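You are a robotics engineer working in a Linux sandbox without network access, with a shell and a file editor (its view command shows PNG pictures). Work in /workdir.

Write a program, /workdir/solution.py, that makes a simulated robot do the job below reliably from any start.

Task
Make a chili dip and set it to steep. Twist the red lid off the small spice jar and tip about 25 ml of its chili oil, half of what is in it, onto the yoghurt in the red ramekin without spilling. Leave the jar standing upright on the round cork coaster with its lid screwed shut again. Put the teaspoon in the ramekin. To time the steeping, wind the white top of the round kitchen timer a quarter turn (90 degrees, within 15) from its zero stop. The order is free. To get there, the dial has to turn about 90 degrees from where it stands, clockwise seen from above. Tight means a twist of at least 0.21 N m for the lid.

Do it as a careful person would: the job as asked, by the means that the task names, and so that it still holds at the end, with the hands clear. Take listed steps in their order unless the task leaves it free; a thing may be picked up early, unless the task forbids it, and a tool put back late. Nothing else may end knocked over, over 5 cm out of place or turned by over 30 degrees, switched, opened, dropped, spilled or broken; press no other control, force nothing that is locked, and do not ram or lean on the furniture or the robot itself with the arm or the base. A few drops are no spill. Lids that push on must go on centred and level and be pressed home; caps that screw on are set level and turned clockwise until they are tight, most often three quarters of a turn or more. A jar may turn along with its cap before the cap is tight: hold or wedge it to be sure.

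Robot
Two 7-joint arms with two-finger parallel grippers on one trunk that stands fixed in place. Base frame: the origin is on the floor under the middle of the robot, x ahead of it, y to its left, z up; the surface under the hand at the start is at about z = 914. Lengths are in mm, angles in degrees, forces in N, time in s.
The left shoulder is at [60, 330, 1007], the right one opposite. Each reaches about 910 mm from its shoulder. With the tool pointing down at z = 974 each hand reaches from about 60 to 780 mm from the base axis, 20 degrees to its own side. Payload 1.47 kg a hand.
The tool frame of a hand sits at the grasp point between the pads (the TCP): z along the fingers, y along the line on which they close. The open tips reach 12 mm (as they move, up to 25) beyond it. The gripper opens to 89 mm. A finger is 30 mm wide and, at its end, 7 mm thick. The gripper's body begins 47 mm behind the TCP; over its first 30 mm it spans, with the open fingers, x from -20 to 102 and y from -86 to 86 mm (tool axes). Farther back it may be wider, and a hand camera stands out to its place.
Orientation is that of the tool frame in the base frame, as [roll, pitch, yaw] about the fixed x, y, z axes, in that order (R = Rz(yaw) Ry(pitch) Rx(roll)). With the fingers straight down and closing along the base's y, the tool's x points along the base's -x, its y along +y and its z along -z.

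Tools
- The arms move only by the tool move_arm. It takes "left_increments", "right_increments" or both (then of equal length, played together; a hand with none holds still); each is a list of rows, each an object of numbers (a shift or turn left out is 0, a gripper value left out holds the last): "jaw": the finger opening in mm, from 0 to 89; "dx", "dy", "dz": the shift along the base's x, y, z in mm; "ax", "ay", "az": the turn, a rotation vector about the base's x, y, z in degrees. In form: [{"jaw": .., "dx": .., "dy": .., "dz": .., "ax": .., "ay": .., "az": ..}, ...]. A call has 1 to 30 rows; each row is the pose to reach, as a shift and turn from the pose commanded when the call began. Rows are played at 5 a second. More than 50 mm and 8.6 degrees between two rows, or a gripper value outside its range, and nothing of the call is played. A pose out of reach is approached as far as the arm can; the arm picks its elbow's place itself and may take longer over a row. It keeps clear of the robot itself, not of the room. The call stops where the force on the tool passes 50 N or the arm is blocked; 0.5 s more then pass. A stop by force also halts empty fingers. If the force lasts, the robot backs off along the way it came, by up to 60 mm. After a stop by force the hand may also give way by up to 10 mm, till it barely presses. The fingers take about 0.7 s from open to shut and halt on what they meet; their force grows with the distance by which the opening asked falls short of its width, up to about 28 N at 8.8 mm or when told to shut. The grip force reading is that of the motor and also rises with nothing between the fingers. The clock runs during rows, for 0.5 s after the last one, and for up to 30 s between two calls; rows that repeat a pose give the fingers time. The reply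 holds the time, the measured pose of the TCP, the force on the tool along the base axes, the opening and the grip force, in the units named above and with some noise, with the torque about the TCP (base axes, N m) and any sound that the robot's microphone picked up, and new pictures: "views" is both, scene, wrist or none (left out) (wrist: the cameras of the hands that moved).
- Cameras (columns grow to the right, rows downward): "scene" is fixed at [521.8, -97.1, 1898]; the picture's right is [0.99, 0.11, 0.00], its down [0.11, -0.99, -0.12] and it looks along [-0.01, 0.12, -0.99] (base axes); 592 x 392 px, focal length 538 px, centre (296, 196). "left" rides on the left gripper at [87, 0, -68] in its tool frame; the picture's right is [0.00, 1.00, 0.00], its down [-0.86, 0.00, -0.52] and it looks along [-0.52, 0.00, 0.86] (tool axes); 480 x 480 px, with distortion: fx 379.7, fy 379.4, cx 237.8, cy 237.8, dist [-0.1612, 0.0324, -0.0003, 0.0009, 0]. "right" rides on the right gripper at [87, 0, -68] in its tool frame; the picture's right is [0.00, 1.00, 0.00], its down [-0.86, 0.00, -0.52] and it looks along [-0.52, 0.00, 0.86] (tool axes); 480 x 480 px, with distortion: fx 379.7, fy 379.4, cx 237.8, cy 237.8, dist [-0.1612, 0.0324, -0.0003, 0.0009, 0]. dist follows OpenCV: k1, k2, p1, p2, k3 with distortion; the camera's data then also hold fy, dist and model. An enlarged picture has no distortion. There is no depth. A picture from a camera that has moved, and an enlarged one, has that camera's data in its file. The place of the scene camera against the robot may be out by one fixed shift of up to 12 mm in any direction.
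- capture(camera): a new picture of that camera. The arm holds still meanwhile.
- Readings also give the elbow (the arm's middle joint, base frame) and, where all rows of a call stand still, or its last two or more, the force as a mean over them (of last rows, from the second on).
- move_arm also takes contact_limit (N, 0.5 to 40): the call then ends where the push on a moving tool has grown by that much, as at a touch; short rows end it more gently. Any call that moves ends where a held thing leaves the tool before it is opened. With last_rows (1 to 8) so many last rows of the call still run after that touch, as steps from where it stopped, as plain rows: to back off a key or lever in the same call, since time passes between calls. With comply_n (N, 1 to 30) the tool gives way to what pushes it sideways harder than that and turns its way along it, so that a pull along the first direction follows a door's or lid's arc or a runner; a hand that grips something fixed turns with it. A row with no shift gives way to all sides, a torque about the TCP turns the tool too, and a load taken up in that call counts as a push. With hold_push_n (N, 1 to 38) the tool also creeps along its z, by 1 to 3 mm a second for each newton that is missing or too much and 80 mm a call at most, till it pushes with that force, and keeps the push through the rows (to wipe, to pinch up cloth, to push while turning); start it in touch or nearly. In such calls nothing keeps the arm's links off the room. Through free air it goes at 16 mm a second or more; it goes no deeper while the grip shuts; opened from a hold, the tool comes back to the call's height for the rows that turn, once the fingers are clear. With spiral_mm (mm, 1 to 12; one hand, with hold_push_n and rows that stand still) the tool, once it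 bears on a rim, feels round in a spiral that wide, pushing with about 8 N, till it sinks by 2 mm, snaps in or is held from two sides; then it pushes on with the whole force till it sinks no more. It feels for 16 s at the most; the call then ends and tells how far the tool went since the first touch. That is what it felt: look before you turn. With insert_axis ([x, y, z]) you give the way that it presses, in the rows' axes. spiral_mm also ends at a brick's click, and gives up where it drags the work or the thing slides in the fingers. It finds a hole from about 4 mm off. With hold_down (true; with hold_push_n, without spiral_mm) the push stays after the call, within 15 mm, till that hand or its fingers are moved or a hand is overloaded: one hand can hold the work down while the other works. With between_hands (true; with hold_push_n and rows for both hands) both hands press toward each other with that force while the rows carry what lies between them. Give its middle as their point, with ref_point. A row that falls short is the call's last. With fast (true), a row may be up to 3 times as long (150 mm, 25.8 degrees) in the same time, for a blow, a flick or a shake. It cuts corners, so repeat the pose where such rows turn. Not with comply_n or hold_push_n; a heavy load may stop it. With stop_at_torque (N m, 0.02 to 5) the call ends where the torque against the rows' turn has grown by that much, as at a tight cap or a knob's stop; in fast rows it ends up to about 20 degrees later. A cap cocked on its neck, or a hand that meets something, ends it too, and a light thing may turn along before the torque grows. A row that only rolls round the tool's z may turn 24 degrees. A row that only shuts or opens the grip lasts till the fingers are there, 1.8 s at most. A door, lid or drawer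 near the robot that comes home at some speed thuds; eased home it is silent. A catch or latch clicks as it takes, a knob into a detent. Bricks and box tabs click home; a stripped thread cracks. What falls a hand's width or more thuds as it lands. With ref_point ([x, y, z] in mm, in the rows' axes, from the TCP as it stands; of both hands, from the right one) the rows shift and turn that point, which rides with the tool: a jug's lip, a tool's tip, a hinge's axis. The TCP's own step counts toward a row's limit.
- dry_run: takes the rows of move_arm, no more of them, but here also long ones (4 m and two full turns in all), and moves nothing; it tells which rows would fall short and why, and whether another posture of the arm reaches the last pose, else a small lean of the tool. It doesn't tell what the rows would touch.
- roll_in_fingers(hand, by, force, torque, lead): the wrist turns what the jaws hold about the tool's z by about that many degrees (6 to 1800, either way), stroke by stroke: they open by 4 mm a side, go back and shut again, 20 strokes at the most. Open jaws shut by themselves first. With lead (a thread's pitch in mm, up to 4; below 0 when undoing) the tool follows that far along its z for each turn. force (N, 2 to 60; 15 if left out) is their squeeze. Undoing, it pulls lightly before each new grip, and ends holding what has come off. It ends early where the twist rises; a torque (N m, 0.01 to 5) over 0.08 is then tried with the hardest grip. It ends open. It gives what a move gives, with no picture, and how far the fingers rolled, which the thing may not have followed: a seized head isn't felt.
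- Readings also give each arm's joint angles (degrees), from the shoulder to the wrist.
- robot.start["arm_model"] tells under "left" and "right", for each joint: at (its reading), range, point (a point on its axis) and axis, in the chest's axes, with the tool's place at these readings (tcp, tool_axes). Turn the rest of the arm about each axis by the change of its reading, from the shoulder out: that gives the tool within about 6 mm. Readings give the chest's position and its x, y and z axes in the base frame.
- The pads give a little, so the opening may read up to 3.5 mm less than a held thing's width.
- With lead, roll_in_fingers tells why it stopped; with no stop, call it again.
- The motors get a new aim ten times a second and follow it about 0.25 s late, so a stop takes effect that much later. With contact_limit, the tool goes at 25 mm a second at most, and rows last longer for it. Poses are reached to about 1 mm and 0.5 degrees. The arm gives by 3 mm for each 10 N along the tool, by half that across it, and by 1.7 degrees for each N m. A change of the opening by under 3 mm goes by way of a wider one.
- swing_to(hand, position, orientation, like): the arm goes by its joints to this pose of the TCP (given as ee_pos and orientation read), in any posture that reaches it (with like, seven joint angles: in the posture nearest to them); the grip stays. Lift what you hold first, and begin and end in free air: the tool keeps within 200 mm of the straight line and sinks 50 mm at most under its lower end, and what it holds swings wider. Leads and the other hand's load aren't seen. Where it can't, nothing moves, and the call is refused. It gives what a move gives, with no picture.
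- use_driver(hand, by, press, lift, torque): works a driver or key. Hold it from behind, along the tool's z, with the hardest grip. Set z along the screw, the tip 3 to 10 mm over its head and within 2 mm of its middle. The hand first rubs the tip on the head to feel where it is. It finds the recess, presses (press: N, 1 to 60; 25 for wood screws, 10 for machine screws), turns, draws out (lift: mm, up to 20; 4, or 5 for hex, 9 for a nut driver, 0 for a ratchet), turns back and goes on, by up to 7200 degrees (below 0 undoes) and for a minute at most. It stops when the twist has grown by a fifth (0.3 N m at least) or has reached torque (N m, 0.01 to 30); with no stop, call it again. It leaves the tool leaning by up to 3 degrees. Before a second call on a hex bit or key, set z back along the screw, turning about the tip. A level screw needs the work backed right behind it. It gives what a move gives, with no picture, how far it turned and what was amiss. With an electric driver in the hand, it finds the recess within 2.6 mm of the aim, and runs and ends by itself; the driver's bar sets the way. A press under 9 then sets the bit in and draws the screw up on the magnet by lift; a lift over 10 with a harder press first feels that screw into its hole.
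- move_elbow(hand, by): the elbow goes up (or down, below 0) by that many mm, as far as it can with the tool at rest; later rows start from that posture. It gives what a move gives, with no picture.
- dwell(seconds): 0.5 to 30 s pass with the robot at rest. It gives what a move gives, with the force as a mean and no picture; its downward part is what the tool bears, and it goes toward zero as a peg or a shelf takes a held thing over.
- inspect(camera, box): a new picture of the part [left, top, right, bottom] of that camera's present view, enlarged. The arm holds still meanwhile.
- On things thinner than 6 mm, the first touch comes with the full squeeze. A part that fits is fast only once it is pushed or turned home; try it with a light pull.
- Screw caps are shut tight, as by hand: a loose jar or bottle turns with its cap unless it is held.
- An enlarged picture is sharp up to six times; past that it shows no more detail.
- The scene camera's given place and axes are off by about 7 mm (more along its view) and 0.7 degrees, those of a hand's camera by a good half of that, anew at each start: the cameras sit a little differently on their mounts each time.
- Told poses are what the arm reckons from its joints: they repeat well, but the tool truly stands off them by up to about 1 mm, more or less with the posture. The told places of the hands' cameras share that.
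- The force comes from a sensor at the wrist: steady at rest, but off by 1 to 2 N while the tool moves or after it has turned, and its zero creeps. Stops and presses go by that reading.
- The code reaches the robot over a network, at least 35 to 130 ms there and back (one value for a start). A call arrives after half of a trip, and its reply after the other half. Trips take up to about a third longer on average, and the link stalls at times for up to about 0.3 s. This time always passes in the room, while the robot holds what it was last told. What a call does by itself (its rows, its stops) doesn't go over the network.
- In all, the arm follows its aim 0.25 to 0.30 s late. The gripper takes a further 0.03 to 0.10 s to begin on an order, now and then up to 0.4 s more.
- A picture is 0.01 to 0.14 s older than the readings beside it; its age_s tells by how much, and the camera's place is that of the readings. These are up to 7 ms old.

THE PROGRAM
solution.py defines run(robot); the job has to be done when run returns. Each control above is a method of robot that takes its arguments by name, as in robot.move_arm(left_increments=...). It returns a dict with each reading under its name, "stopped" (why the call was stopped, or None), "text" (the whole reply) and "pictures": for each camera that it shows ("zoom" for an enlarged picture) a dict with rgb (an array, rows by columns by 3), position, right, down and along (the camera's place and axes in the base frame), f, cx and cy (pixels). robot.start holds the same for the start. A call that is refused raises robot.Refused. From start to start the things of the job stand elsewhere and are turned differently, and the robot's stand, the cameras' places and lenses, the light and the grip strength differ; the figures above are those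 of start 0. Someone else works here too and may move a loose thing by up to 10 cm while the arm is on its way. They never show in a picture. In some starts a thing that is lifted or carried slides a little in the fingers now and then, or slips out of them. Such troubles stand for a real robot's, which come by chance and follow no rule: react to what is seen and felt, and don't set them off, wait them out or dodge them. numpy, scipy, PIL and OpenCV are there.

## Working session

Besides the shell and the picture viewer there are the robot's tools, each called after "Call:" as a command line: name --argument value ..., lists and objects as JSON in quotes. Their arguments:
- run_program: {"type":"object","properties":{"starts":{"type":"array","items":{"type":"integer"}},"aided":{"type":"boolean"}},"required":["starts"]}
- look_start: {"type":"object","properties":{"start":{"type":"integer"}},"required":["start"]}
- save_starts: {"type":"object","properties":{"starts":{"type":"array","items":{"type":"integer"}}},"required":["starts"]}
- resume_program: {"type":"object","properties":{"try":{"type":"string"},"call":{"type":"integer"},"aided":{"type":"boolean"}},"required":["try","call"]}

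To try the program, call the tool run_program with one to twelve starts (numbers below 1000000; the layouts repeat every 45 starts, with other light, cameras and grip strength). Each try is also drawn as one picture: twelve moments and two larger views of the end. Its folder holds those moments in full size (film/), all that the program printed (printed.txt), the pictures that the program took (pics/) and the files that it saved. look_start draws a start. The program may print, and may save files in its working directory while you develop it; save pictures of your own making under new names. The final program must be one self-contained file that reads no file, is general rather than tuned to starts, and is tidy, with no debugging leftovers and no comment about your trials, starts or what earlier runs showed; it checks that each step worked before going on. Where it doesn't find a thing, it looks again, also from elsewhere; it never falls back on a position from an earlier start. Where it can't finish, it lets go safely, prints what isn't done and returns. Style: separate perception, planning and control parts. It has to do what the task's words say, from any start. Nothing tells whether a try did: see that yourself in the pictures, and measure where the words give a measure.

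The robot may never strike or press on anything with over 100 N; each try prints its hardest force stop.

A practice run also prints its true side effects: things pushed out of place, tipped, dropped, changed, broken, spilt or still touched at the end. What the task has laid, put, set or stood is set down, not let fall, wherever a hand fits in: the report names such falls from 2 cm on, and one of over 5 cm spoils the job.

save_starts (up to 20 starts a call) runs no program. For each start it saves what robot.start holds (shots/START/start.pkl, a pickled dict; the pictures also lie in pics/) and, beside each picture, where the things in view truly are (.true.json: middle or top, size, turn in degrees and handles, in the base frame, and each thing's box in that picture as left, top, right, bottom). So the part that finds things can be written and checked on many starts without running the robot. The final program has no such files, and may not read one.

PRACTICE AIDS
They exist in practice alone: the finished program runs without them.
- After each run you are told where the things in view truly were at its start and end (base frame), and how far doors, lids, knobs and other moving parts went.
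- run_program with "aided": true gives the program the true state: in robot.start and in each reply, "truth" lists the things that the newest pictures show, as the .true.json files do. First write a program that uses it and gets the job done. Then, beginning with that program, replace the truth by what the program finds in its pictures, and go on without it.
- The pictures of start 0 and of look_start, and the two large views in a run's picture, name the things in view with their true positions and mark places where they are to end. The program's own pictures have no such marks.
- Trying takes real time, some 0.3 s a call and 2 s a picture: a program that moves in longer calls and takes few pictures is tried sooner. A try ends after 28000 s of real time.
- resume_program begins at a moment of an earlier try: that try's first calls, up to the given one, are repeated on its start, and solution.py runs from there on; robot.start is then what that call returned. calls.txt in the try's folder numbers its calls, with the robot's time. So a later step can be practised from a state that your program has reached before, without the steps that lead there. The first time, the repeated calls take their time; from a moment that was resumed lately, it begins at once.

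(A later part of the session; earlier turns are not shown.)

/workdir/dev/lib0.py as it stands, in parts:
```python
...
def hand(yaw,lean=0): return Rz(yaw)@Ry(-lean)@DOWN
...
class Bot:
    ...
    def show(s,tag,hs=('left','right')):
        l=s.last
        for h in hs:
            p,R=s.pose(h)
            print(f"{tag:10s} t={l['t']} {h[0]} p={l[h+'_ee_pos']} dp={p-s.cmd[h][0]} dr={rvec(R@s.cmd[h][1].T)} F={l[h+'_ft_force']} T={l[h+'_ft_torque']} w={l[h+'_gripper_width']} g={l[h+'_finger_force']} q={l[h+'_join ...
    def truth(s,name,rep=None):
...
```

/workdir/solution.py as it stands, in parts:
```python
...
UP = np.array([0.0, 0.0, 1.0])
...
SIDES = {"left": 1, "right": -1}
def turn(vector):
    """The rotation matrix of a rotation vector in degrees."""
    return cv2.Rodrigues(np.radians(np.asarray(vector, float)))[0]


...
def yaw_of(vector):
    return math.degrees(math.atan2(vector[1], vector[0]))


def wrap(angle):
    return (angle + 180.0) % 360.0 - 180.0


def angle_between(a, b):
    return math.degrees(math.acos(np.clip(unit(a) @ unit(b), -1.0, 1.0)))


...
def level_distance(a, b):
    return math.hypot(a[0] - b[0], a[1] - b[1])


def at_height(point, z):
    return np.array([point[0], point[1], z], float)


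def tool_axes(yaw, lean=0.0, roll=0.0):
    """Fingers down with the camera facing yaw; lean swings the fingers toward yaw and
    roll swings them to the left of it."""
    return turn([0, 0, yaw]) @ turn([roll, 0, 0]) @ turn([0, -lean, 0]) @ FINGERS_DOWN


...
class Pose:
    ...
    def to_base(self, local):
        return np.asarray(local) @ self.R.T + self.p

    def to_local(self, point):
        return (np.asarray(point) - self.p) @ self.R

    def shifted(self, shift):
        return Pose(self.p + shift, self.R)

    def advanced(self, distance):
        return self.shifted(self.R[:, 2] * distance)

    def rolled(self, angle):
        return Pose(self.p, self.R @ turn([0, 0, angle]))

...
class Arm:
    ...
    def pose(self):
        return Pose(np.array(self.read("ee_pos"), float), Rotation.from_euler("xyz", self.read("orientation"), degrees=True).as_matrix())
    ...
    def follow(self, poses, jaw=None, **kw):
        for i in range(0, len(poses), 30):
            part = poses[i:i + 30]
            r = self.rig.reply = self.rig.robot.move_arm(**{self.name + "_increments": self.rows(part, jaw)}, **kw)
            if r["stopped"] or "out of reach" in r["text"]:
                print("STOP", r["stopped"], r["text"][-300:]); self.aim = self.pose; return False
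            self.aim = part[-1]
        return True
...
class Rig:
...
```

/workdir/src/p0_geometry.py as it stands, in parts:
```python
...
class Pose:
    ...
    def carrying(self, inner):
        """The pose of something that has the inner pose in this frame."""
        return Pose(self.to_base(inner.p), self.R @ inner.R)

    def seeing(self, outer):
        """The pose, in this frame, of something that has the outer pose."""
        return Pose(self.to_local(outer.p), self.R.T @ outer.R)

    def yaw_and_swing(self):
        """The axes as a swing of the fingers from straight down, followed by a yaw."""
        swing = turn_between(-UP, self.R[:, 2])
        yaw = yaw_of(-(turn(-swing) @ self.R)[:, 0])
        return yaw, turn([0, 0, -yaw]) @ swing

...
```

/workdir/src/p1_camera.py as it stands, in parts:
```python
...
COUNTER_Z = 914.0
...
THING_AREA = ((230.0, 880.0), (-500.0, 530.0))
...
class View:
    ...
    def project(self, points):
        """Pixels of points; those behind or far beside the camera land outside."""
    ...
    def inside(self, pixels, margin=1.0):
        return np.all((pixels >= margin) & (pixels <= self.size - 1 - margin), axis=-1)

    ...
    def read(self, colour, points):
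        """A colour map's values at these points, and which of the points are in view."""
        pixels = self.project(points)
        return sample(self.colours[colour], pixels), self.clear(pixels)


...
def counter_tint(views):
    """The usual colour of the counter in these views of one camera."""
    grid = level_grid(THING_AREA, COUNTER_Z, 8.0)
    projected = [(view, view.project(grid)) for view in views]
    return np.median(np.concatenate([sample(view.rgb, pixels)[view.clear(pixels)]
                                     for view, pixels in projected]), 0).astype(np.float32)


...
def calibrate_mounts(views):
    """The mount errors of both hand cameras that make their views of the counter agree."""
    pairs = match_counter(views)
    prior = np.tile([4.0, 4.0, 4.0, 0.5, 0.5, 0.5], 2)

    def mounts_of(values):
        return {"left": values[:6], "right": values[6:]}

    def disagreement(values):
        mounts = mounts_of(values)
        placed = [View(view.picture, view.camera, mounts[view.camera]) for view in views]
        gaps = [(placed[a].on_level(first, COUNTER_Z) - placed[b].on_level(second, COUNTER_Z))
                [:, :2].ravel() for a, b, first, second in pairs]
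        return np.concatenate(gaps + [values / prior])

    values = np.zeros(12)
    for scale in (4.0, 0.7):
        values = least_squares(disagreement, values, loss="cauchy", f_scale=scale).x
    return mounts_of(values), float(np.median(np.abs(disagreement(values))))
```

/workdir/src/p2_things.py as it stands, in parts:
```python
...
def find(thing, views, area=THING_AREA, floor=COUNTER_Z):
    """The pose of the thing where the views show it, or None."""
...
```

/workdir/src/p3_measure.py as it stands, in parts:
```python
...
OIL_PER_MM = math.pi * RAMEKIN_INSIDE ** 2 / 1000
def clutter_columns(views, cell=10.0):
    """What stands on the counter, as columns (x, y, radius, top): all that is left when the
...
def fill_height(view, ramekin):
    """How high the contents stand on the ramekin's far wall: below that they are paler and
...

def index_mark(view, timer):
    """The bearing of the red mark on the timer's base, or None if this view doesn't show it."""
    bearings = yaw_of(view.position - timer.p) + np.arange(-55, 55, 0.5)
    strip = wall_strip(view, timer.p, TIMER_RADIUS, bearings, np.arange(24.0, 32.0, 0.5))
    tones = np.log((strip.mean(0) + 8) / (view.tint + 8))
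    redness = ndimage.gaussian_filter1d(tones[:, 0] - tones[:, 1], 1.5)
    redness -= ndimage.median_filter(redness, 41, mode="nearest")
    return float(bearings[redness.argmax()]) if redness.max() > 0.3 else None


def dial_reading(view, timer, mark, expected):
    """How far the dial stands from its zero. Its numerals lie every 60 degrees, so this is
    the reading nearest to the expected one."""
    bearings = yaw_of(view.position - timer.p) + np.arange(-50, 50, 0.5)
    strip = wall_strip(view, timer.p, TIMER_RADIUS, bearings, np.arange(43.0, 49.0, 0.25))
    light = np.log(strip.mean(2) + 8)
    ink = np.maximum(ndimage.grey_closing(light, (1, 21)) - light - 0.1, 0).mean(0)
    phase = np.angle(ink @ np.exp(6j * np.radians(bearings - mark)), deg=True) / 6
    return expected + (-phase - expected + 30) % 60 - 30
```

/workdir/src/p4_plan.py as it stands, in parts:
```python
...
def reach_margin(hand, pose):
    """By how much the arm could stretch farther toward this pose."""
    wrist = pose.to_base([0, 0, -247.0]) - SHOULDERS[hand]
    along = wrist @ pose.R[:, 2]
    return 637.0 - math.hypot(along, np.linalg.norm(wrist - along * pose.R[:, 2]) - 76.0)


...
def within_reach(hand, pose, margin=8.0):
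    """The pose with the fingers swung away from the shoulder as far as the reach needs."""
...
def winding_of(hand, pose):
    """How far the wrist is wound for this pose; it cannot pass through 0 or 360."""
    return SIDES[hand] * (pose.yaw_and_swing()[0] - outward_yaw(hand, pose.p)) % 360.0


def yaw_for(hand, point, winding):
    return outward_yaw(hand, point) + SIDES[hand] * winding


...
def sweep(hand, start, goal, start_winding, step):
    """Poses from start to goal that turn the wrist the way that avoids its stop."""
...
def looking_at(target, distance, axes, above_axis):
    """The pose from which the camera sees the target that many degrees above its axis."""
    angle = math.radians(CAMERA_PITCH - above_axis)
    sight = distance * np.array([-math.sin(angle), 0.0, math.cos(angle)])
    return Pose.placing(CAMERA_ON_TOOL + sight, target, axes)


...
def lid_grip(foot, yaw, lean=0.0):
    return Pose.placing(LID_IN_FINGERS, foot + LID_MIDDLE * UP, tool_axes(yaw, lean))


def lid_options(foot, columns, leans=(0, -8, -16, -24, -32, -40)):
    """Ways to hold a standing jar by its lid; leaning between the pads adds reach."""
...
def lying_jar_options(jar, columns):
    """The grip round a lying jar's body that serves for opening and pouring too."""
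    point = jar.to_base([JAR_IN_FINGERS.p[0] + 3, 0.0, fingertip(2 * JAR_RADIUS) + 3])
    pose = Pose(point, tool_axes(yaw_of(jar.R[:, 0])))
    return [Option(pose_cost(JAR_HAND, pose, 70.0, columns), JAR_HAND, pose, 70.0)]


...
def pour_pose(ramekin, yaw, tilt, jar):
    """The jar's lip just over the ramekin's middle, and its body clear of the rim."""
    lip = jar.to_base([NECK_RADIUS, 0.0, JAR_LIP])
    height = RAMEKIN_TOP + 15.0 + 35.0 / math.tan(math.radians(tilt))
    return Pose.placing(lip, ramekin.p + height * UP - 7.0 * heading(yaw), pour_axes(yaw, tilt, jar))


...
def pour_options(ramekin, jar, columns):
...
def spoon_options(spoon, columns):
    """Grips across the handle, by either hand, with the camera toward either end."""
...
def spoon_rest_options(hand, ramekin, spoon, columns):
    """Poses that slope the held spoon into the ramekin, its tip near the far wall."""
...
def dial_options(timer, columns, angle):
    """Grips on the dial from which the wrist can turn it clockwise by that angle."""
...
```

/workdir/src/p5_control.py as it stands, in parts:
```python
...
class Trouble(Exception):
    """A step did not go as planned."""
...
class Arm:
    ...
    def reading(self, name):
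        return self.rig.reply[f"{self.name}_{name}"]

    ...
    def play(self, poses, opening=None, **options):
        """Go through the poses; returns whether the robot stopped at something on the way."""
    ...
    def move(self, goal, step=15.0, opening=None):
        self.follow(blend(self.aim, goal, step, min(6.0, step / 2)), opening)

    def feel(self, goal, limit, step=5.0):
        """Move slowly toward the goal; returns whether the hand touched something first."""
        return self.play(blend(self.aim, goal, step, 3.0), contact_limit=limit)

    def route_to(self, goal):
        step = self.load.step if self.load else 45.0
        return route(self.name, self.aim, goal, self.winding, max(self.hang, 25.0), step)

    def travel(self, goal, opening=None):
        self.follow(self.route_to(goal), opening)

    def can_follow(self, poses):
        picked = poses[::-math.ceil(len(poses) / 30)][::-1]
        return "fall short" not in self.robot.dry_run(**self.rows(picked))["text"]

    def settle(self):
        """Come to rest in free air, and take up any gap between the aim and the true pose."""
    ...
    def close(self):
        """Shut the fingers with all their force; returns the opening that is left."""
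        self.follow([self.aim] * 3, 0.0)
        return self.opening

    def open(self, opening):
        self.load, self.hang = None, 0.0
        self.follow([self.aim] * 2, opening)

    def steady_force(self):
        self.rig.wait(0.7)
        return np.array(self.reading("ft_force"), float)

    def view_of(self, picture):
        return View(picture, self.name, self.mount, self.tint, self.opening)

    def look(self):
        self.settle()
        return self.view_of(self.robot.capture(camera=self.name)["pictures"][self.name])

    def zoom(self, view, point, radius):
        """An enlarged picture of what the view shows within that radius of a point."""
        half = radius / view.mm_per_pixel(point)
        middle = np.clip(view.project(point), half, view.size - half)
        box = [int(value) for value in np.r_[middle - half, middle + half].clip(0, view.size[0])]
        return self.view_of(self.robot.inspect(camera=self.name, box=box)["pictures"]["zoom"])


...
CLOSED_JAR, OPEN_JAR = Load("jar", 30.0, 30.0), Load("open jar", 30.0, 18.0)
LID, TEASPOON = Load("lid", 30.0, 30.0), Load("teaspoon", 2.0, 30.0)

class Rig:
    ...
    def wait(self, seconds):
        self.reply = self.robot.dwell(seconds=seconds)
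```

```bash
cd /workdir; python3 - <<'E'
s=open('src/p3_measure.py').read()
s=s.replace("np.arange(43.0, 49.0, 0.25)","np.arange(41.5, 52.0, 0.25)")
s=s.replace('''def index_mark(''','''def handle_over_rim(view, ramekin):
    """Whether the spoon's handle stands out over the ramekin's rim."""
    radii = np.arange(56.0, 84.0, 3.0)
    lines = np.array([[[radius, aside, RAMEKIN_TOP + 0.5 * (radius - 40)] for radius in radii]
                      for aside in (0.0, -11.0, 11.0)])
    spots = np.array([lines @ turn([0, 0, bearing]).T for bearing in range(0, 360, 2)])
    values, seen = view.read("steel", ramekin.p + spots)
    middle, left, right = values.mean(2).T
    return bool(((middle - np.maximum(left, right)) * seen.all((1, 2))).max() > 0.35)


def index_mark(''')
open('src/p3_measure.py','w').write(s)
E
cat > src/p6_task.py <<'E'


# ======================================================================================
# The job: knowing where things are
# ======================================================================================

# Poses of the left hand as (x, y, z, yaw, lean); the right hand mirrors them.
PARKING = (270, 400, 1250, 70, 0)
VIEWPOINTS = ((420, 60, 1230, 20, -5), (470, 170, 1250, 100, -20), (500, 120, 1260, 165, -35),
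              (520, 300, 1300, 185, -35), (440, 250, 1240, 250, -10), (350, 330, 1230, 20, 0))
SIZES = {JAR: (JAR_RADIUS, JAR_TOP), RAMEKIN: (RAMEKIN_RADIUS, RAMEKIN_TOP),
         TIMER: (TIMER_RADIUS, TIMER_TOP), COASTER: (COASTER_RADIUS, COASTER_TOP)}


def mirrored(hand, x, y, z, yaw, lean):
    return Pose(np.array([x, y * SIDES[hand], z], float), tool_axes(yaw * SIDES[hand], lean))


def park(arm):
    arm.travel(mirrored(arm.name, *PARKING))


class Counter:
    """Where the things of the job and the clutter stand, kept up to date by looking."""

    def __init__(self, rig):
        self.rig, self.places, self.clutter = rig, {}, np.zeros((0, 4))

    def survey(self):
        """Look over the counter with both hands, and calibrate their cameras on it."""
        arms = self.rig.arms
        park(arms["right"])
        views = [view for arm in arms.values() for view in self.tour(arm)]
        mounts = calibrate_mounts(views)
        for arm in arms.values():
            arm.mount = mounts[arm.name]
            arm.tint = counter_tint([view for view in views if view.camera == arm.name])
        views = [arms[view.camera].view_of(view.picture) for view in views]
        for thing in (COASTER, RAMEKIN, TIMER, SPOON):
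            self.note(thing, views)
        if not self.note(JAR, views):
            self.note(LYING_JAR, views)
        clutter = clutter_columns(views)
        for thing, place in self.places.items():
            middle = place.to_base([JAR_TOP / 2 * (thing is LYING_JAR), 0, 0])
            size = SIZES[thing][0] + 15 if thing.is_round else 35 + 25 * (thing is LYING_JAR)
            clutter = clutter[np.linalg.norm(clutter[:, :2] - middle[:2], axis=1) > size]
        self.clutter = clutter

    @staticmethod
    def tour(arm):
        views = []
        for viewpoint in VIEWPOINTS:
            arm.travel(mirrored(arm.name, *viewpoint))
            views.append(arm.look())
        park(arm)
        return views

    def note(self, thing, views, area=THING_AREA):
        """Find the thing in the views and keep its place."""
        place, coaster = find(thing, views, area), self.places.get(COASTER)
        if (place and coaster and thing.name == "jar"
                and level_distance(place.p, coaster.p) < COASTER_RADIUS):
            place = find(thing, views, area, COUNTER_Z + COASTER_TOP)
        if place:
            self.places[thing] = place
        return place

    def look_again(self, thing, arm):
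        """The thing's place in a new picture, or None; its neighbours are noted too."""
        view, found = arm.look(), None
        for known, place in list(self.places.items()):
            if known is thing or (known in SIZES and view.inside(view.project(place.p))):
                span = 140.0 if known.is_round else 200.0
                seen = self.note(known, [view], [(at - span, at + span) for at in place.p[:2]])
                found = seen if known is thing else found
        return found

    def search(self, *forms):
        """Which of these forms of a thing is there; free hands look round if none is known."""
        known = [thing for thing in forms if thing in self.places]
        if known:
            return known[0]
        views = []
        for arm in self.rig.arms.values():
            if arm.load not in (OPEN_JAR, CLOSED_JAR):
                park(arm)
        for arm in self.rig.arms.values():
            if arm.load not in (OPEN_JAR, CLOSED_JAR):
                views += self.tour(arm)
                for thing in forms:
                    if self.note(thing, views):
                        return thing
        raise Trouble(f"the {forms[0].name} was not found")

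    def place_of(self, thing):
        return self.places[self.search(thing)]

    def columns(self, *left_out):
        """All that a hand has to keep clear of."""
        things = [(*place.p[:2], SIZES[thing][0], place.p[2] + SIZES[thing][1])
                  for thing, place in self.places.items()
                  if thing in SIZES and thing not in left_out]
        return np.vstack([self.clutter, np.reshape(things, (-1, 4))])


# ======================================================================================
# The job: its steps
# ======================================================================================

OIL_WANTED, OIL_PER_DEGREE, HALF_EMPTY_TILT = 25.0, 2.2, 84.5
THREAD_LEAD, THREAD_TURN, TIGHT_TWIST = 4.0, 285.0, 0.36
TIMER_TURN = 93.0
GIVE_PER_NEWTON = 0.35
STATION_GATE = Pose(np.array([400.0, -80.0, 1160.0]), tool_axes(-8.0, 45.0))
LID_REST = Pose(np.array([370.0, 330.0, 1100.0]), tool_axes(250.0))


def spiral(start, angle, lead=0.0, step=12.0):
    """Poses that roll the tool clockwise, seen from behind it, and follow a thread."""
    count = math.ceil(abs(angle) / step)
    return [start.rolled(angle * k / count).advanced(lead * angle * k / count / 360.0)
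            for k in range(1, count + 1)]


class Job:
    def __init__(self, robot):
        self.rig = Rig(robot)
        self.counter = Counter(self.rig)
        self.lid_arm, self.jar_arm = self.rig.arms[LID_HAND], self.rig.arms[JAR_HAND]
        self.jar_in_hand = JAR_IN_FINGERS
        self.lid_seat = None

    def choose(self, options):
        """The cheapest of the options that the arm can get to."""
        for option in sorted(options, key=lambda option: option.cost)[:8]:
            arm = self.rig.arms[option.hand]
            if arm.can_follow(arm.route_to(option.pose)):
                return arm, option
        raise Trouble("no pose within reach was found")

    def approach(self, thing, options_for, rises):
        """Come down toward the best pose at a thing, looking at each of these heights above
        it, and start over whenever the thing is not where it was. Returns arm and pose."""
        arm = None
        for _ in range(6):
            place = self.counter.place_of(thing)
            chosen, option = self.choose(options_for(place))
            if arm not in (None, chosen):
                park(arm)
            arm, relative = chosen, place.seeing(option.pose)
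            for rise in rises:
                above = within_reach(arm.name, place.carrying(relative).shifted(rise * UP))
                if rise == rises[0]:
                    arm.travel(above, None if arm.load else option.opening)
                elif arm.feel(above, 6.0):
                    raise Trouble(f"the {arm.name} hand met something above the {thing.name}")
                seen = self.counter.look_again(thing, arm)
                if not seen and rise == rises[0]:
                    del self.counter.places[thing]
                if (not seen or level_distance(seen.p, place.p) > 12.0
                        or angle_between(seen.R[:, 0], place.R[:, 0]) > 8.0):
                    break
                place = seen
            else:
                return arm, place.carrying(relative)
        raise Trouble(f"the {thing.name} could not be approached")

    def grasp(self, arm, pose, width, name):
        """Go the last bit to the pose and shut the fingers on something of that width."""
        if arm.feel(pose, 6.0):
            raise Trouble(f"the {arm.name} hand met something at the {name}")
        self.shut_on(arm, width, name)

    @staticmethod
    def shut_on(arm, width, name):
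        if abs(arm.close() - width) > 5.0:
            arm.open(min(89.0, width + 30.0))
            raise Trouble(f"the {arm.name} hand missed the {name}")

    # ---------------------------------------------------------------- the jar

    @property
    def held_jar(self):
        """The pose of the jar in the jar hand."""
        return self.jar_arm.aim.carrying(self.jar_in_hand)

    def bring_jar_to_station(self):
        """Ends with the jar upright in the jar hand, and the lid hand round its lid."""
        if self.counter.search(JAR, LYING_JAR) is JAR:
            self.fetch_standing_jar()
        else:
            self.fetch_lying_jar()

    def fetch_standing_jar(self):
        arm, grip = self.approach(
            JAR, lambda jar: lid_options(jar.p, self.counter.columns(JAR)), (75.0, 28.0))
        self.grasp(arm, grip, 2 * LID_RADIUS, "jar's lid")
        foot = self.counter.places.pop(JAR).p
        arm.load, arm.hang = CLOSED_JAR, grip.p[2] - foot[2]
        self.jar_in_hand = JAR_IN_FINGERS
        lean = -grip.yaw_and_swing()[1][1]
        arm.travel(lid_grip(STATION.carrying(JAR_IN_FINGERS).p, HANDOVER_YAW, lean))
        arm.settle()
        self.jar_arm.travel(STATION_GATE, 89.0)
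        self.jar_arm.move(STATION.advanced(-70.0), 25.0)
        self.jar_arm.look()
        self.grasp(self.jar_arm, STATION, 2 * JAR_RADIUS, "jar")
        self.jar_arm.load, self.jar_arm.hang = CLOSED_JAR, 25.0
        arm.open(60.0)

    def fetch_lying_jar(self):
        arm, grip = self.approach(
            LYING_JAR, lambda jar: lying_jar_options(jar, self.counter.columns()), (130.0, 50.0))
        self.grasp(arm, grip, 2 * JAR_RADIUS, "jar")
        jar = self.counter.places.pop(LYING_JAR)
        self.jar_in_hand = Pose(grip.to_local(jar.to_base(JAR_RADIUS * UP)), JAR_IN_FINGERS.R)
        arm.load, arm.hang = CLOSED_JAR, 25.0
        arm.travel(STATION_GATE)
        arm.move(STATION)
        grip = lid_grip(self.held_jar.p, HANDOVER_YAW)
        self.lid_arm.travel(grip.shifted(45 * UP), 70.0)
        self.lid_arm.look()
        if self.lid_arm.feel(grip, 6.0):
            raise Trouble("the lid hand met something at the lid")

    def grip_lid_squarely(self, yaws):
        """Grip the lid from these sides in turn, each time giving way to the force along the
        closing line, so that the wrist ends up on the lid's axis."""
        arm = self.lid_arm
        for yaw in yaws:
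            arm.open(56.0)
            goal = Pose(at_height(arm.aim.to_base(LID_IN_FINGERS), lid_grip(self.held_jar.p, 0).p[2]),
                        tool_axes(yaw))
            arm.follow(sweep(arm.name, arm.aim, goal, arm.winding, 30.0))
            arm.settle()
            before = arm.steady_force()
            self.shut_on(arm, 2 * LID_RADIUS, "lid")
            for _ in range(4):
                push = (arm.steady_force() - before) @ arm.aim.R[:, 1]
                if abs(push) < 1.0:
                    break
                arm.move(arm.aim.shifted(GIVE_PER_NEWTON * push * arm.aim.R[:, 1]))

    def unscrew_lid(self):
        arm, start_yaw = self.lid_arm, HANDOVER_YAW - 90.0
        self.grip_lid_squarely((HANDOVER_YAW, start_yaw))
        for _ in range(3):
            arm.follow(spiral(arm.aim, -THREAD_TURN, THREAD_LEAD))
            seat = arm.aim
            if not arm.feel(seat.shifted(25 * UP), 7.0, 2.5):
                self.lid_seat = self.jar_arm.aim.seeing(seat)
                arm.load, self.jar_arm.load = LID, OPEN_JAR
                self.jar_arm.look()
                arm.look()
                return
            arm.move(seat)
            self.grip_lid_squarely([start_yaw])
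        raise Trouble("the lid did not come off")

    def watch_level(self):
        """Bring the jar hand's camera over the ramekin; returns the yaw for pouring."""
        arm = self.jar_arm
        for _ in range(6):
            place = self.counter.place_of(RAMEKIN)
            _, option = self.choose(
                pour_options(place, self.jar_in_hand, self.counter.columns(RAMEKIN)))
            arm.travel(option.pose)
            seen = self.counter.look_again(RAMEKIN, arm)
            if not seen:
                del self.counter.places[RAMEKIN]
            elif level_distance(seen.p, place.p) < 8.0:
                return option.pose.yaw_and_swing()[0]
        raise Trouble("the ramekin could not be approached")

    def read_level(self):
        arm, place = self.jar_arm, self.counter.places[RAMEKIN]
        view = arm.zoom(arm.look(), place.p + 35 * UP, 62.0)
        seen = self.counter.note(RAMEKIN, [view])
        if not seen or level_distance(seen.p, place.p) > 8.0:
            return None
        return fill_height(view, seen)

    def tip_jar(self, yaw, tilt):
        arm, ramekin, watching = self.jar_arm, self.counter.places[RAMEKIN], self.jar_arm.aim
        tipping = [pour_pose(ramekin, yaw, angle, self.jar_in_hand)
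                   for angle in np.linspace(66.0, tilt, 20)]
        arm.move(tipping[0], 8.0)
        arm.follow(tipping)
        self.rig.wait(7.0)
        arm.follow(tipping[::-2])
        self.rig.wait(1.0)
        arm.move(watching, 8.0)

    def pour_oil(self):
        self.lid_arm.travel(LID_REST)
        self.jar_arm.move(STATION_GATE, 8.0)
        yaw, empty = self.watch_level(), self.read_level()
        tilt = HALF_EMPTY_TILT - 3.5
        for _ in range(4):
            self.tip_jar(yaw, tilt)
            missing = OIL_WANTED - OIL_PER_MM * (self.read_level() - empty)
            if missing < 2.5:
                break
            tilt += min(5.0, missing / OIL_PER_DEGREE)
        self.jar_arm.travel(STATION_GATE)
        self.jar_arm.move(STATION, 8.0)
        self.jar_arm.look()

    def twist(self):
        """The torque with which the lid hand turns clockwise."""
        return -np.array(self.lid_arm.reading("ft_torque")) @ self.lid_arm.aim.R[:, 2]

    def screw_lid_on(self):
        arm, seat = self.lid_arm, self.jar_arm.aim.carrying(self.lid_seat)
        arm.travel(seat.shifted(25 * UP))
        arm.look()
        if not arm.feel(seat.shifted(-8 * UP), 4.0, 1.5):
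            raise Trouble("the lid did not meet the jar")
        arm.follow(spiral(arm.aim, 190.0), hold_push_n=5.0, stop_at_torque=0.3)
        self.jar_arm.load = CLOSED_JAR
        self.grip_lid_squarely([HANDOVER_YAW + 90.0])
        arm.steady_force()
        slack = self.twist()
        arm.play(spiral(arm.aim, 130.0, THREAD_LEAD, 5.0), stop_at_torque=0.2)
        for _ in range(15):
            arm.steady_force()
            if self.twist() - slack > TIGHT_TWIST:
                return
            arm.follow(spiral(arm.aim, 4.0, THREAD_LEAD, 2.0))
        raise Trouble("the lid did not get tight")

    def stand_jar_on_coaster(self):
        arm, counter = self.lid_arm, self.counter
        if not self.jar_arm.load:
            self.bring_jar_to_station()

        def options_for(coaster, **limits):
            return lid_options(coaster.p + COASTER_TOP * UP, counter.columns(COASTER), **limits)

        best = min(options_for(counter.place_of(COASTER)), key=lambda option: option.cost)
        lean = -best.pose.yaw_and_swing()[1][1]
        arm.open(56.0)
        foot = at_height(arm.aim.to_base(LID_IN_FINGERS), self.held_jar.p[2])
        arm.follow(sweep(arm.name, arm.aim, lid_grip(foot, HANDOVER_YAW, lean), arm.winding, 30.0))
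        self.shut_on(arm, 2 * LID_RADIUS, "lid")
        arm.load, arm.hang = CLOSED_JAR, arm.aim.p[2] - foot[2]
        self.jar_arm.open(89.0)
        self.jar_arm.move(STATION.advanced(-70.0))
        self.jar_arm.look()
        self.jar_arm.move(STATION_GATE, 25.0)
        park(self.jar_arm)
        _, goal = self.approach(COASTER, lambda coaster: options_for(coaster, leans=[lean]),
                                (125.0, 25.0))
        arm.move(goal.shifted(12 * UP))
        if not arm.feel(goal.shifted(-8 * UP), 3.0, 1.5):
            raise Trouble("the jar did not meet the coaster")
        arm.open(70.0)
        arm.move(within_reach(arm.name, arm.aim.shifted(25 * UP)), 8.0)
        arm.move(within_reach(arm.name, goal.shifted(75 * UP)), opening=89.0)
        jar = counter.note(JAR, [arm.look()])
        park(arm)
        if not jar or level_distance(jar.p, counter.places[COASTER].p) > 20.0:
            raise Trouble("the jar does not stand on the coaster")

    # ---------------------------------------------------------------- the spoon

    def put_spoon_in(self):
        counter = self.counter
        arm, grip = self.approach(
            SPOON, lambda spoon: spoon_options(spoon, counter.columns()), (130.0, 40.0))
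        if arm.feel(grip.shifted(7 * UP), 4.0) or not arm.feel(grip.shifted(-5 * UP), 3.0, 1.0):
            raise Trouble("the fingertips did not find the counter beside the spoon")
        arm.move(arm.aim.shifted(1.5 * UP))
        self.shut_on(arm, 8.0, "teaspoon")
        spoon = arm.aim.seeing(counter.places.pop(SPOON))
        spoon.p[1] = 0.0
        arm.load, arm.hang = TEASPOON, 90.0
        _, goal = self.approach(
            RAMEKIN, lambda ramekin: spoon_rest_options(arm.name, ramekin, spoon,
                                                        counter.columns(RAMEKIN)), (120.0,))
        arm.move(goal.shifted(50 * UP))
        arm.look()
        arm.feel(goal.shifted(-5 * UP), 1.5, 2.0)
        arm.open(30.0)
        arm.move(arm.aim.advanced(-35.0), 8.0)
        ramekin = counter.places[RAMEKIN]
        arm.travel(looking_at(ramekin.p + 40 * UP, 260.0, tool_axes(goal.yaw_and_swing()[0], -10), 8.0), 89.0)
        view = arm.look()
        park(arm)
        if counter.note(SPOON, [view]) or not handle_over_rim(view, ramekin):
            raise Trouble("the teaspoon is not in the ramekin")

    # ---------------------------------------------------------------- the timer

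    def read_dial(self, arm, windings, expected):
        """Look round the timer for its index mark; returns the dial's reading there, the
        mark's bearing and the winding from which it was seen."""
        for winding in windings:
            timer = self.counter.places[TIMER]
            axes = tool_axes(yaw_for(arm.name, timer.p, winding), 8.0)
            arm.travel(looking_at(timer.p + 35 * UP, 200.0, axes, 3.0), 89.0)
            view = arm.zoom(arm.look(), timer.p + 35 * UP, 55.0)
            timer = self.counter.note(TIMER, [view])
            mark = index_mark(view, timer) if timer else None
            if mark is not None:
                return dial_reading(view, timer, mark, expected), mark, winding
        return None

    def turn_dial(self, angle):
        arm, grip = self.approach(
            TIMER, lambda timer: dial_options(timer, self.counter.columns(TIMER), angle),
            (95.0, 28.0))
        self.grasp(arm, grip, 2 * TIMER_RADIUS, "dial")
        arm.play([arm.aim] * 10, hold_push_n=12.0)
        arm.follow(spiral(arm.aim, angle, step=4.0), hold_push_n=12.0, stop_at_torque=0.5)
        arm.move(arm.aim.shifted(3 * UP))
        arm.open(89.0)
        arm.move(within_reach(arm.name, arm.aim.shifted(35 * UP)), 8.0)
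        return arm

    def wind_timer(self):
        timer = self.counter.place_of(TIMER)
        arm, _ = self.choose(dial_options(timer, self.counter.columns(TIMER), TIMER_TURN))
        print(self.read_dial(arm, (45, 135, 225, 315), 0.0))
        arm = self.turn_dial(TIMER_TURN)
        print(self.read_dial(arm, (45, 135, 225, 315), 90.0))
        park(arm)

    def run(self):
        self.counter.survey()
        self.bring_jar_to_station()
        self.unscrew_lid()
        self.pour_oil()
        self.screw_lid_on()
        self.stand_jar_on_coaster()
        self.put_spoon_in()
        self.wind_timer()


def run(robot):
    Job(robot).run()
E
sed -i 's/    return mounts_of(values), float(np.median(np.abs(disagreement(values))))/    return mounts_of(values)/' src/p1_camera.py
cat > dev/log.py <<'E'


# ---- development logging (not part of the final program)
import pickle as _pk, traceback as _tb, time as _tm
np.set_printoptions(precision=1, suppress=True, linewidth=250)
_L = open('log.txt', 'w'); _J = {}
def _log(*a): print(*a, file=_L, flush=True)
def _fmt(x):
    if isinstance(x, Pose): return f"P{x.p}y{x.yaw_and_swing()[0]:.0f}s{x.yaw_and_swing()[1][:2]}" if x.R[2,2] < 0.7 else f"P{x.p}y{yaw_of(x.R[:,0]):.0f}z{x.R[:,2]*57.3}"
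    if isinstance(x, (Thing, Arm, Load)): return x.name
    if isinstance(x, Option): return f"opt({x.cost:.0f} {_fmt(x.pose)} w{winding_of(x.hand,x.pose):.0f} m{reach_margin(x.hand,x.pose):.0f})"
    if isinstance(x, (tuple, list)): return '(' + ','.join(_fmt(v) for v in x[:4]) + ')'
    if isinstance(x, (float, np.floating)): return f"{x:.2f}"
    if isinstance(x, (View, Job, Counter)) or callable(x): return '.'
    return str(x)[:80].replace('\n',' ')
class _Robot:
    def __init__(s, r): s.r, s.n, s.last, s.start, s.Refused = r, 0, r.start, r.start, r.Refused
    def __getattr__(s, name):
        f = getattr(s.r, name)
        def call(**kw):
            rep = f(**kw); s.n += 1
            if 'left_ee_pos' in rep: s.last = rep
            extra = [x[:160] for x in rep['text'].split('\n') if not x.startswith(('t:', 'left_', 'right_', 'chest', 'every row', 'left joints', 'right joints', 'taken', 'picture'))]
            if name == 'move_arm':
                h = 'left' if 'left_increments' in kw else 'right'; o = {k: v for k, v in kw.items() if 'incre' not in k}
                _log(f"   {s.n} t{rep['t']:.0f} {h[0]} n{len(kw[h+'_increments'])} {o or ''} p{rep[h+'_ee_pos']} o{rep[h+'_orientation']} F{rep[h+'_ft_force']} T{rep[h+'_ft_torque']} w{rep[h+'_gripper_width']} j7 {rep[h+'_joint angles'][6]}", *extra)
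            elif name == 'dry_run':
                if extra: _log(f"   {s.n} dry", *extra)
            elif name == 'dwell':
                if kw['seconds'] > 0.5: _log(f"   {s.n} dwell LF{rep['left_ft_force']} LT{rep['left_ft_torque']} RF{rep['right_ft_force']} RT{rep['right_ft_torque']}", *extra)
            else:
                _log(f"   {s.n} {name} {kw['camera']} t{s.last['t']:.0f}")
                j = _J.get('job'); T = rep.get('truth') or []
                _J.setdefault('shots', {})[s.n] = dict(name=name, camera=kw['camera'], truth=T, last={k: v for k, v in s.last.items() if k not in ('pictures', 'text', 'truth')})
                for t in T:
                    c = np.array(t['centre']); old = _J.setdefault('at', {}).get(t['name']); held = False
                    for arm in j.rig.arms.values():
                        loc = arm.pose.to_local(c)
                        if t['name'] in ('spice jar', 'lid', 'teaspoon') and arm.load and np.linalg.norm(loc) < 90:
                            _log(f"      HELD {t['name']} in {arm.name} {loc} tilt {t.get('tilt')} tool {arm.pose.yaw_and_swing()[1][:2]}"); held = True
                    if old is not None and not held and np.linalg.norm(old - c) > 2.5 and 'grass' not in t['name'] and t['name'] != 'dial': _log(f"      MOVED {t['name']} {old} -> {c} tilt {t.get('tilt')}")
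                    if t['name'] == 'dial' and t['now']: _log(f"      dial {t['now']}")
                    if t['name'] == 'kitchen timer' and abs(wrap(t['yaw'] - _J.setdefault('tyaw', t['yaw']))) > 1: _log("      timer yaw", wrap(t['yaw'] - _J['tyaw']))
                    if 'grass' in t['name'] and abs(t['now']) > 6: _log(f"      leaves {t['now']}")
                    _J['at'][t['name']] = c
            return rep
        return call
def _wrap(owner, name):
    f = getattr(owner, name) if owner else globals()[name]
    static = owner and isinstance(owner.__dict__[name], staticmethod)
    def g(*a, **k):
        head = f"{name}({', '.join(_fmt(x) for x in a if _fmt(x) != '.')})"
        if owner is Job and name not in _QUIET: _log('>', head)
        try: r = f(*a, **k)
        except Exception as e:
            _log('!', name, repr(e)); raise
        if r is not None or owner is not Job: _log('<', head if owner is not Job else name, '=', _fmt(r))
        return r
    if owner: setattr(owner, name, staticmethod(g) if static else g)
    else: globals()[name] = g
_QUIET = ('choose', 'twist', 'read_level')
for _n, _f in list(Job.__dict__.items()):
    if not _n.startswith('_') and (callable(_f) or isinstance(_f, staticmethod)): _wrap(Job, _n)
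_wrap(Counter, 'note')
for _n in ('handle_over_rim', 'index_mark', 'dial_reading', 'calibrate_mounts'): _wrap(None, _n)
def run(robot):
    r = _Robot(robot); job = _J['job'] = Job(r); t0 = _tm.process_time()
    try: job.run()
    except Exception:
        _log(_tb.format_exc()); print(_tb.format_exc()[-700:])
    _pk.dump(dict(shots=_J.get('shots'), optics={a.name: (a.mount, a.tint) for a in job.rig.arms.values()}, clutter=job.counter.clutter), open('dev.pkl', 'wb'))
    print('sim time', r.last['t'], 'calls', r.n, 'cpu', round(_tm.process_time() - t0))
E
cat > dev/build.sh <<'E'
#!/bin/bash
cd /workdir; cat src/p*.py > solution.py; [ "$1" = final ] || cat dev/log.py "$@" >> solution.py; python3 -c "import solution"
E
chmod +x dev/build.sh; dev/build.sh
```

```text
(no output)
```

Call:
run_program --starts '[0]' --aided true

```text
start 0: the program ran to its end; ended at 331 s after 183 calls; force stops 0; side effects: spice jar/cap is still touched; picture: runs/014_start0/film.png
truly, at the start (base frame, mm): spice jar middle [535.0, 111.0, 964.0], turned 9.0 degrees; ramekin middle [426.0, -172.0, 937.0], turned -26.0 degrees; coaster middle [408.0, 33.0, 917.0], turned -40.0 degrees; teaspoon middle [716.0, -131.0, 921.0], turned 71.0 degrees; dial middle [486.0, 193.0, 962.0], turned to 0.0 degrees (shut 0.0, open 355.0); lid middle [535.0, 111.0, 1008.0], turned 9.0 degrees; kitchen timer middle [486.0, 193.0, 931.0], turned -113.0 degrees; grass leaves middle [646.0, 358.0, 1092.0], turned to 1.4 degrees (shut -85.0, open 70.0); grass leaves middle [694.0, 327.0, 1073.0], turned to 0.3 degrees (shut -85.0, open 70.0)
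truly, at the end (base frame, mm): spice jar middle [408.0, 32.0, 994.0], turned -21.0 degrees; ramekin middle [426.0, -172.0, 937.0], turned -25.0 degrees; coaster middle [408.0, 33.0, 917.0], turned -40.0 degrees; teaspoon middle [716.0, -131.0, 921.0], turned 71.0 degrees; dial middle [486.0, 193.0, 962.0], turned to 0.0 degrees (shut 0.0, open 355.0); lid middle [408.0, 32.0, 1039.0], turned -1.0 degrees; kitchen timer middle [486.0, 193.0, 931.0], turned -113.0 degrees; top peninsula stack drawer middle [490.0, -10.0, 771.0], slid to 0.0 (shut 0.0, open 380.0); grass leaves middle [646.0, 358.0, 1092.0], turned to 1.4 degrees (shut -85.0, open 70.0); grass leaves middle [694.0, 327.0, 1073.0], turned to 0.3 degrees (shut -85.0, open 70.0); succulent middle [650.0, -320.0, 966.0], turned 20.0 degrees; mobile phone middle [820.0, -56.0, 920.0], turned -11.0 degrees
truly, parts that move: dial turns from 0 (shut) to 355 (open) degrees: 0 at the start, 0 to 0 on the way, 0 at the end; grass leaves turns from -85 (shut) to 70 (open) degrees: 1.4 at the start, 0 to 1.4 on the way, 1.4 at the end; grass leaves turns from -85 (shut) to 70 (open) degrees: 0.3 at the start, 0 to 0.3 on the way, 0.3 at the end; grass leaves turns from -85 (shut) to 70 (open) degrees: 0.2 at the start, 0.1 to 0.2 on the way, 0.2 at the end; grass leaves turns from -85 (shut) to 70 (open) degrees: 0 at the start, 0 to 0 on the way, 0 at the end; grass leaves turns from -85 (shut) to 70 (open) degrees: 0.8 at the start, 0.8 to 0.8 on the way, 0.8 at the end; grass leaves turns from -85 (shut) to 70 (open) degrees: 0.1 at the start, 0.1 to 0.1 on the way, 0.1 at the end; grass leaves turns from -85 (shut) to 70 (open) degrees: 0 at the start, 0 to 0 on the way, 0 at the end
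_coaster()
    ~~~~~~~~~~~~~~~~~~~~~~~~~^^
  File "solution.py", line 1486, in g
    try: r = f(*a, **k)
             ~^^^^^^^^^
  File "solution.py", line 1343, in stand_jar_on_coaster
    _, goal = self.approach(COASTER, lambda coaster: options_for(coaster, leans=[lean]),
              ~~~~~~~~~~~~~^^^^^^^^^^^^^^^^^^^^^^^^^^^^^^^^^^^^^^^^^^^^^^^^^^^^^^^^^^^^^
                            (125.0, 25.0))
                            ^^^^^^^^^^^^^^
  File "solution.py", line 1486, in g
    try: r = f(*a, **k)
             ~^^^^^^^^^
  File "solution.py", line 1157, in approach
    raise Trouble(f"the {thing.name} could not be approached")
<run_path>.Trouble: the coaster could not be approached

sim time 330.5 calls 183 cpu 11
```

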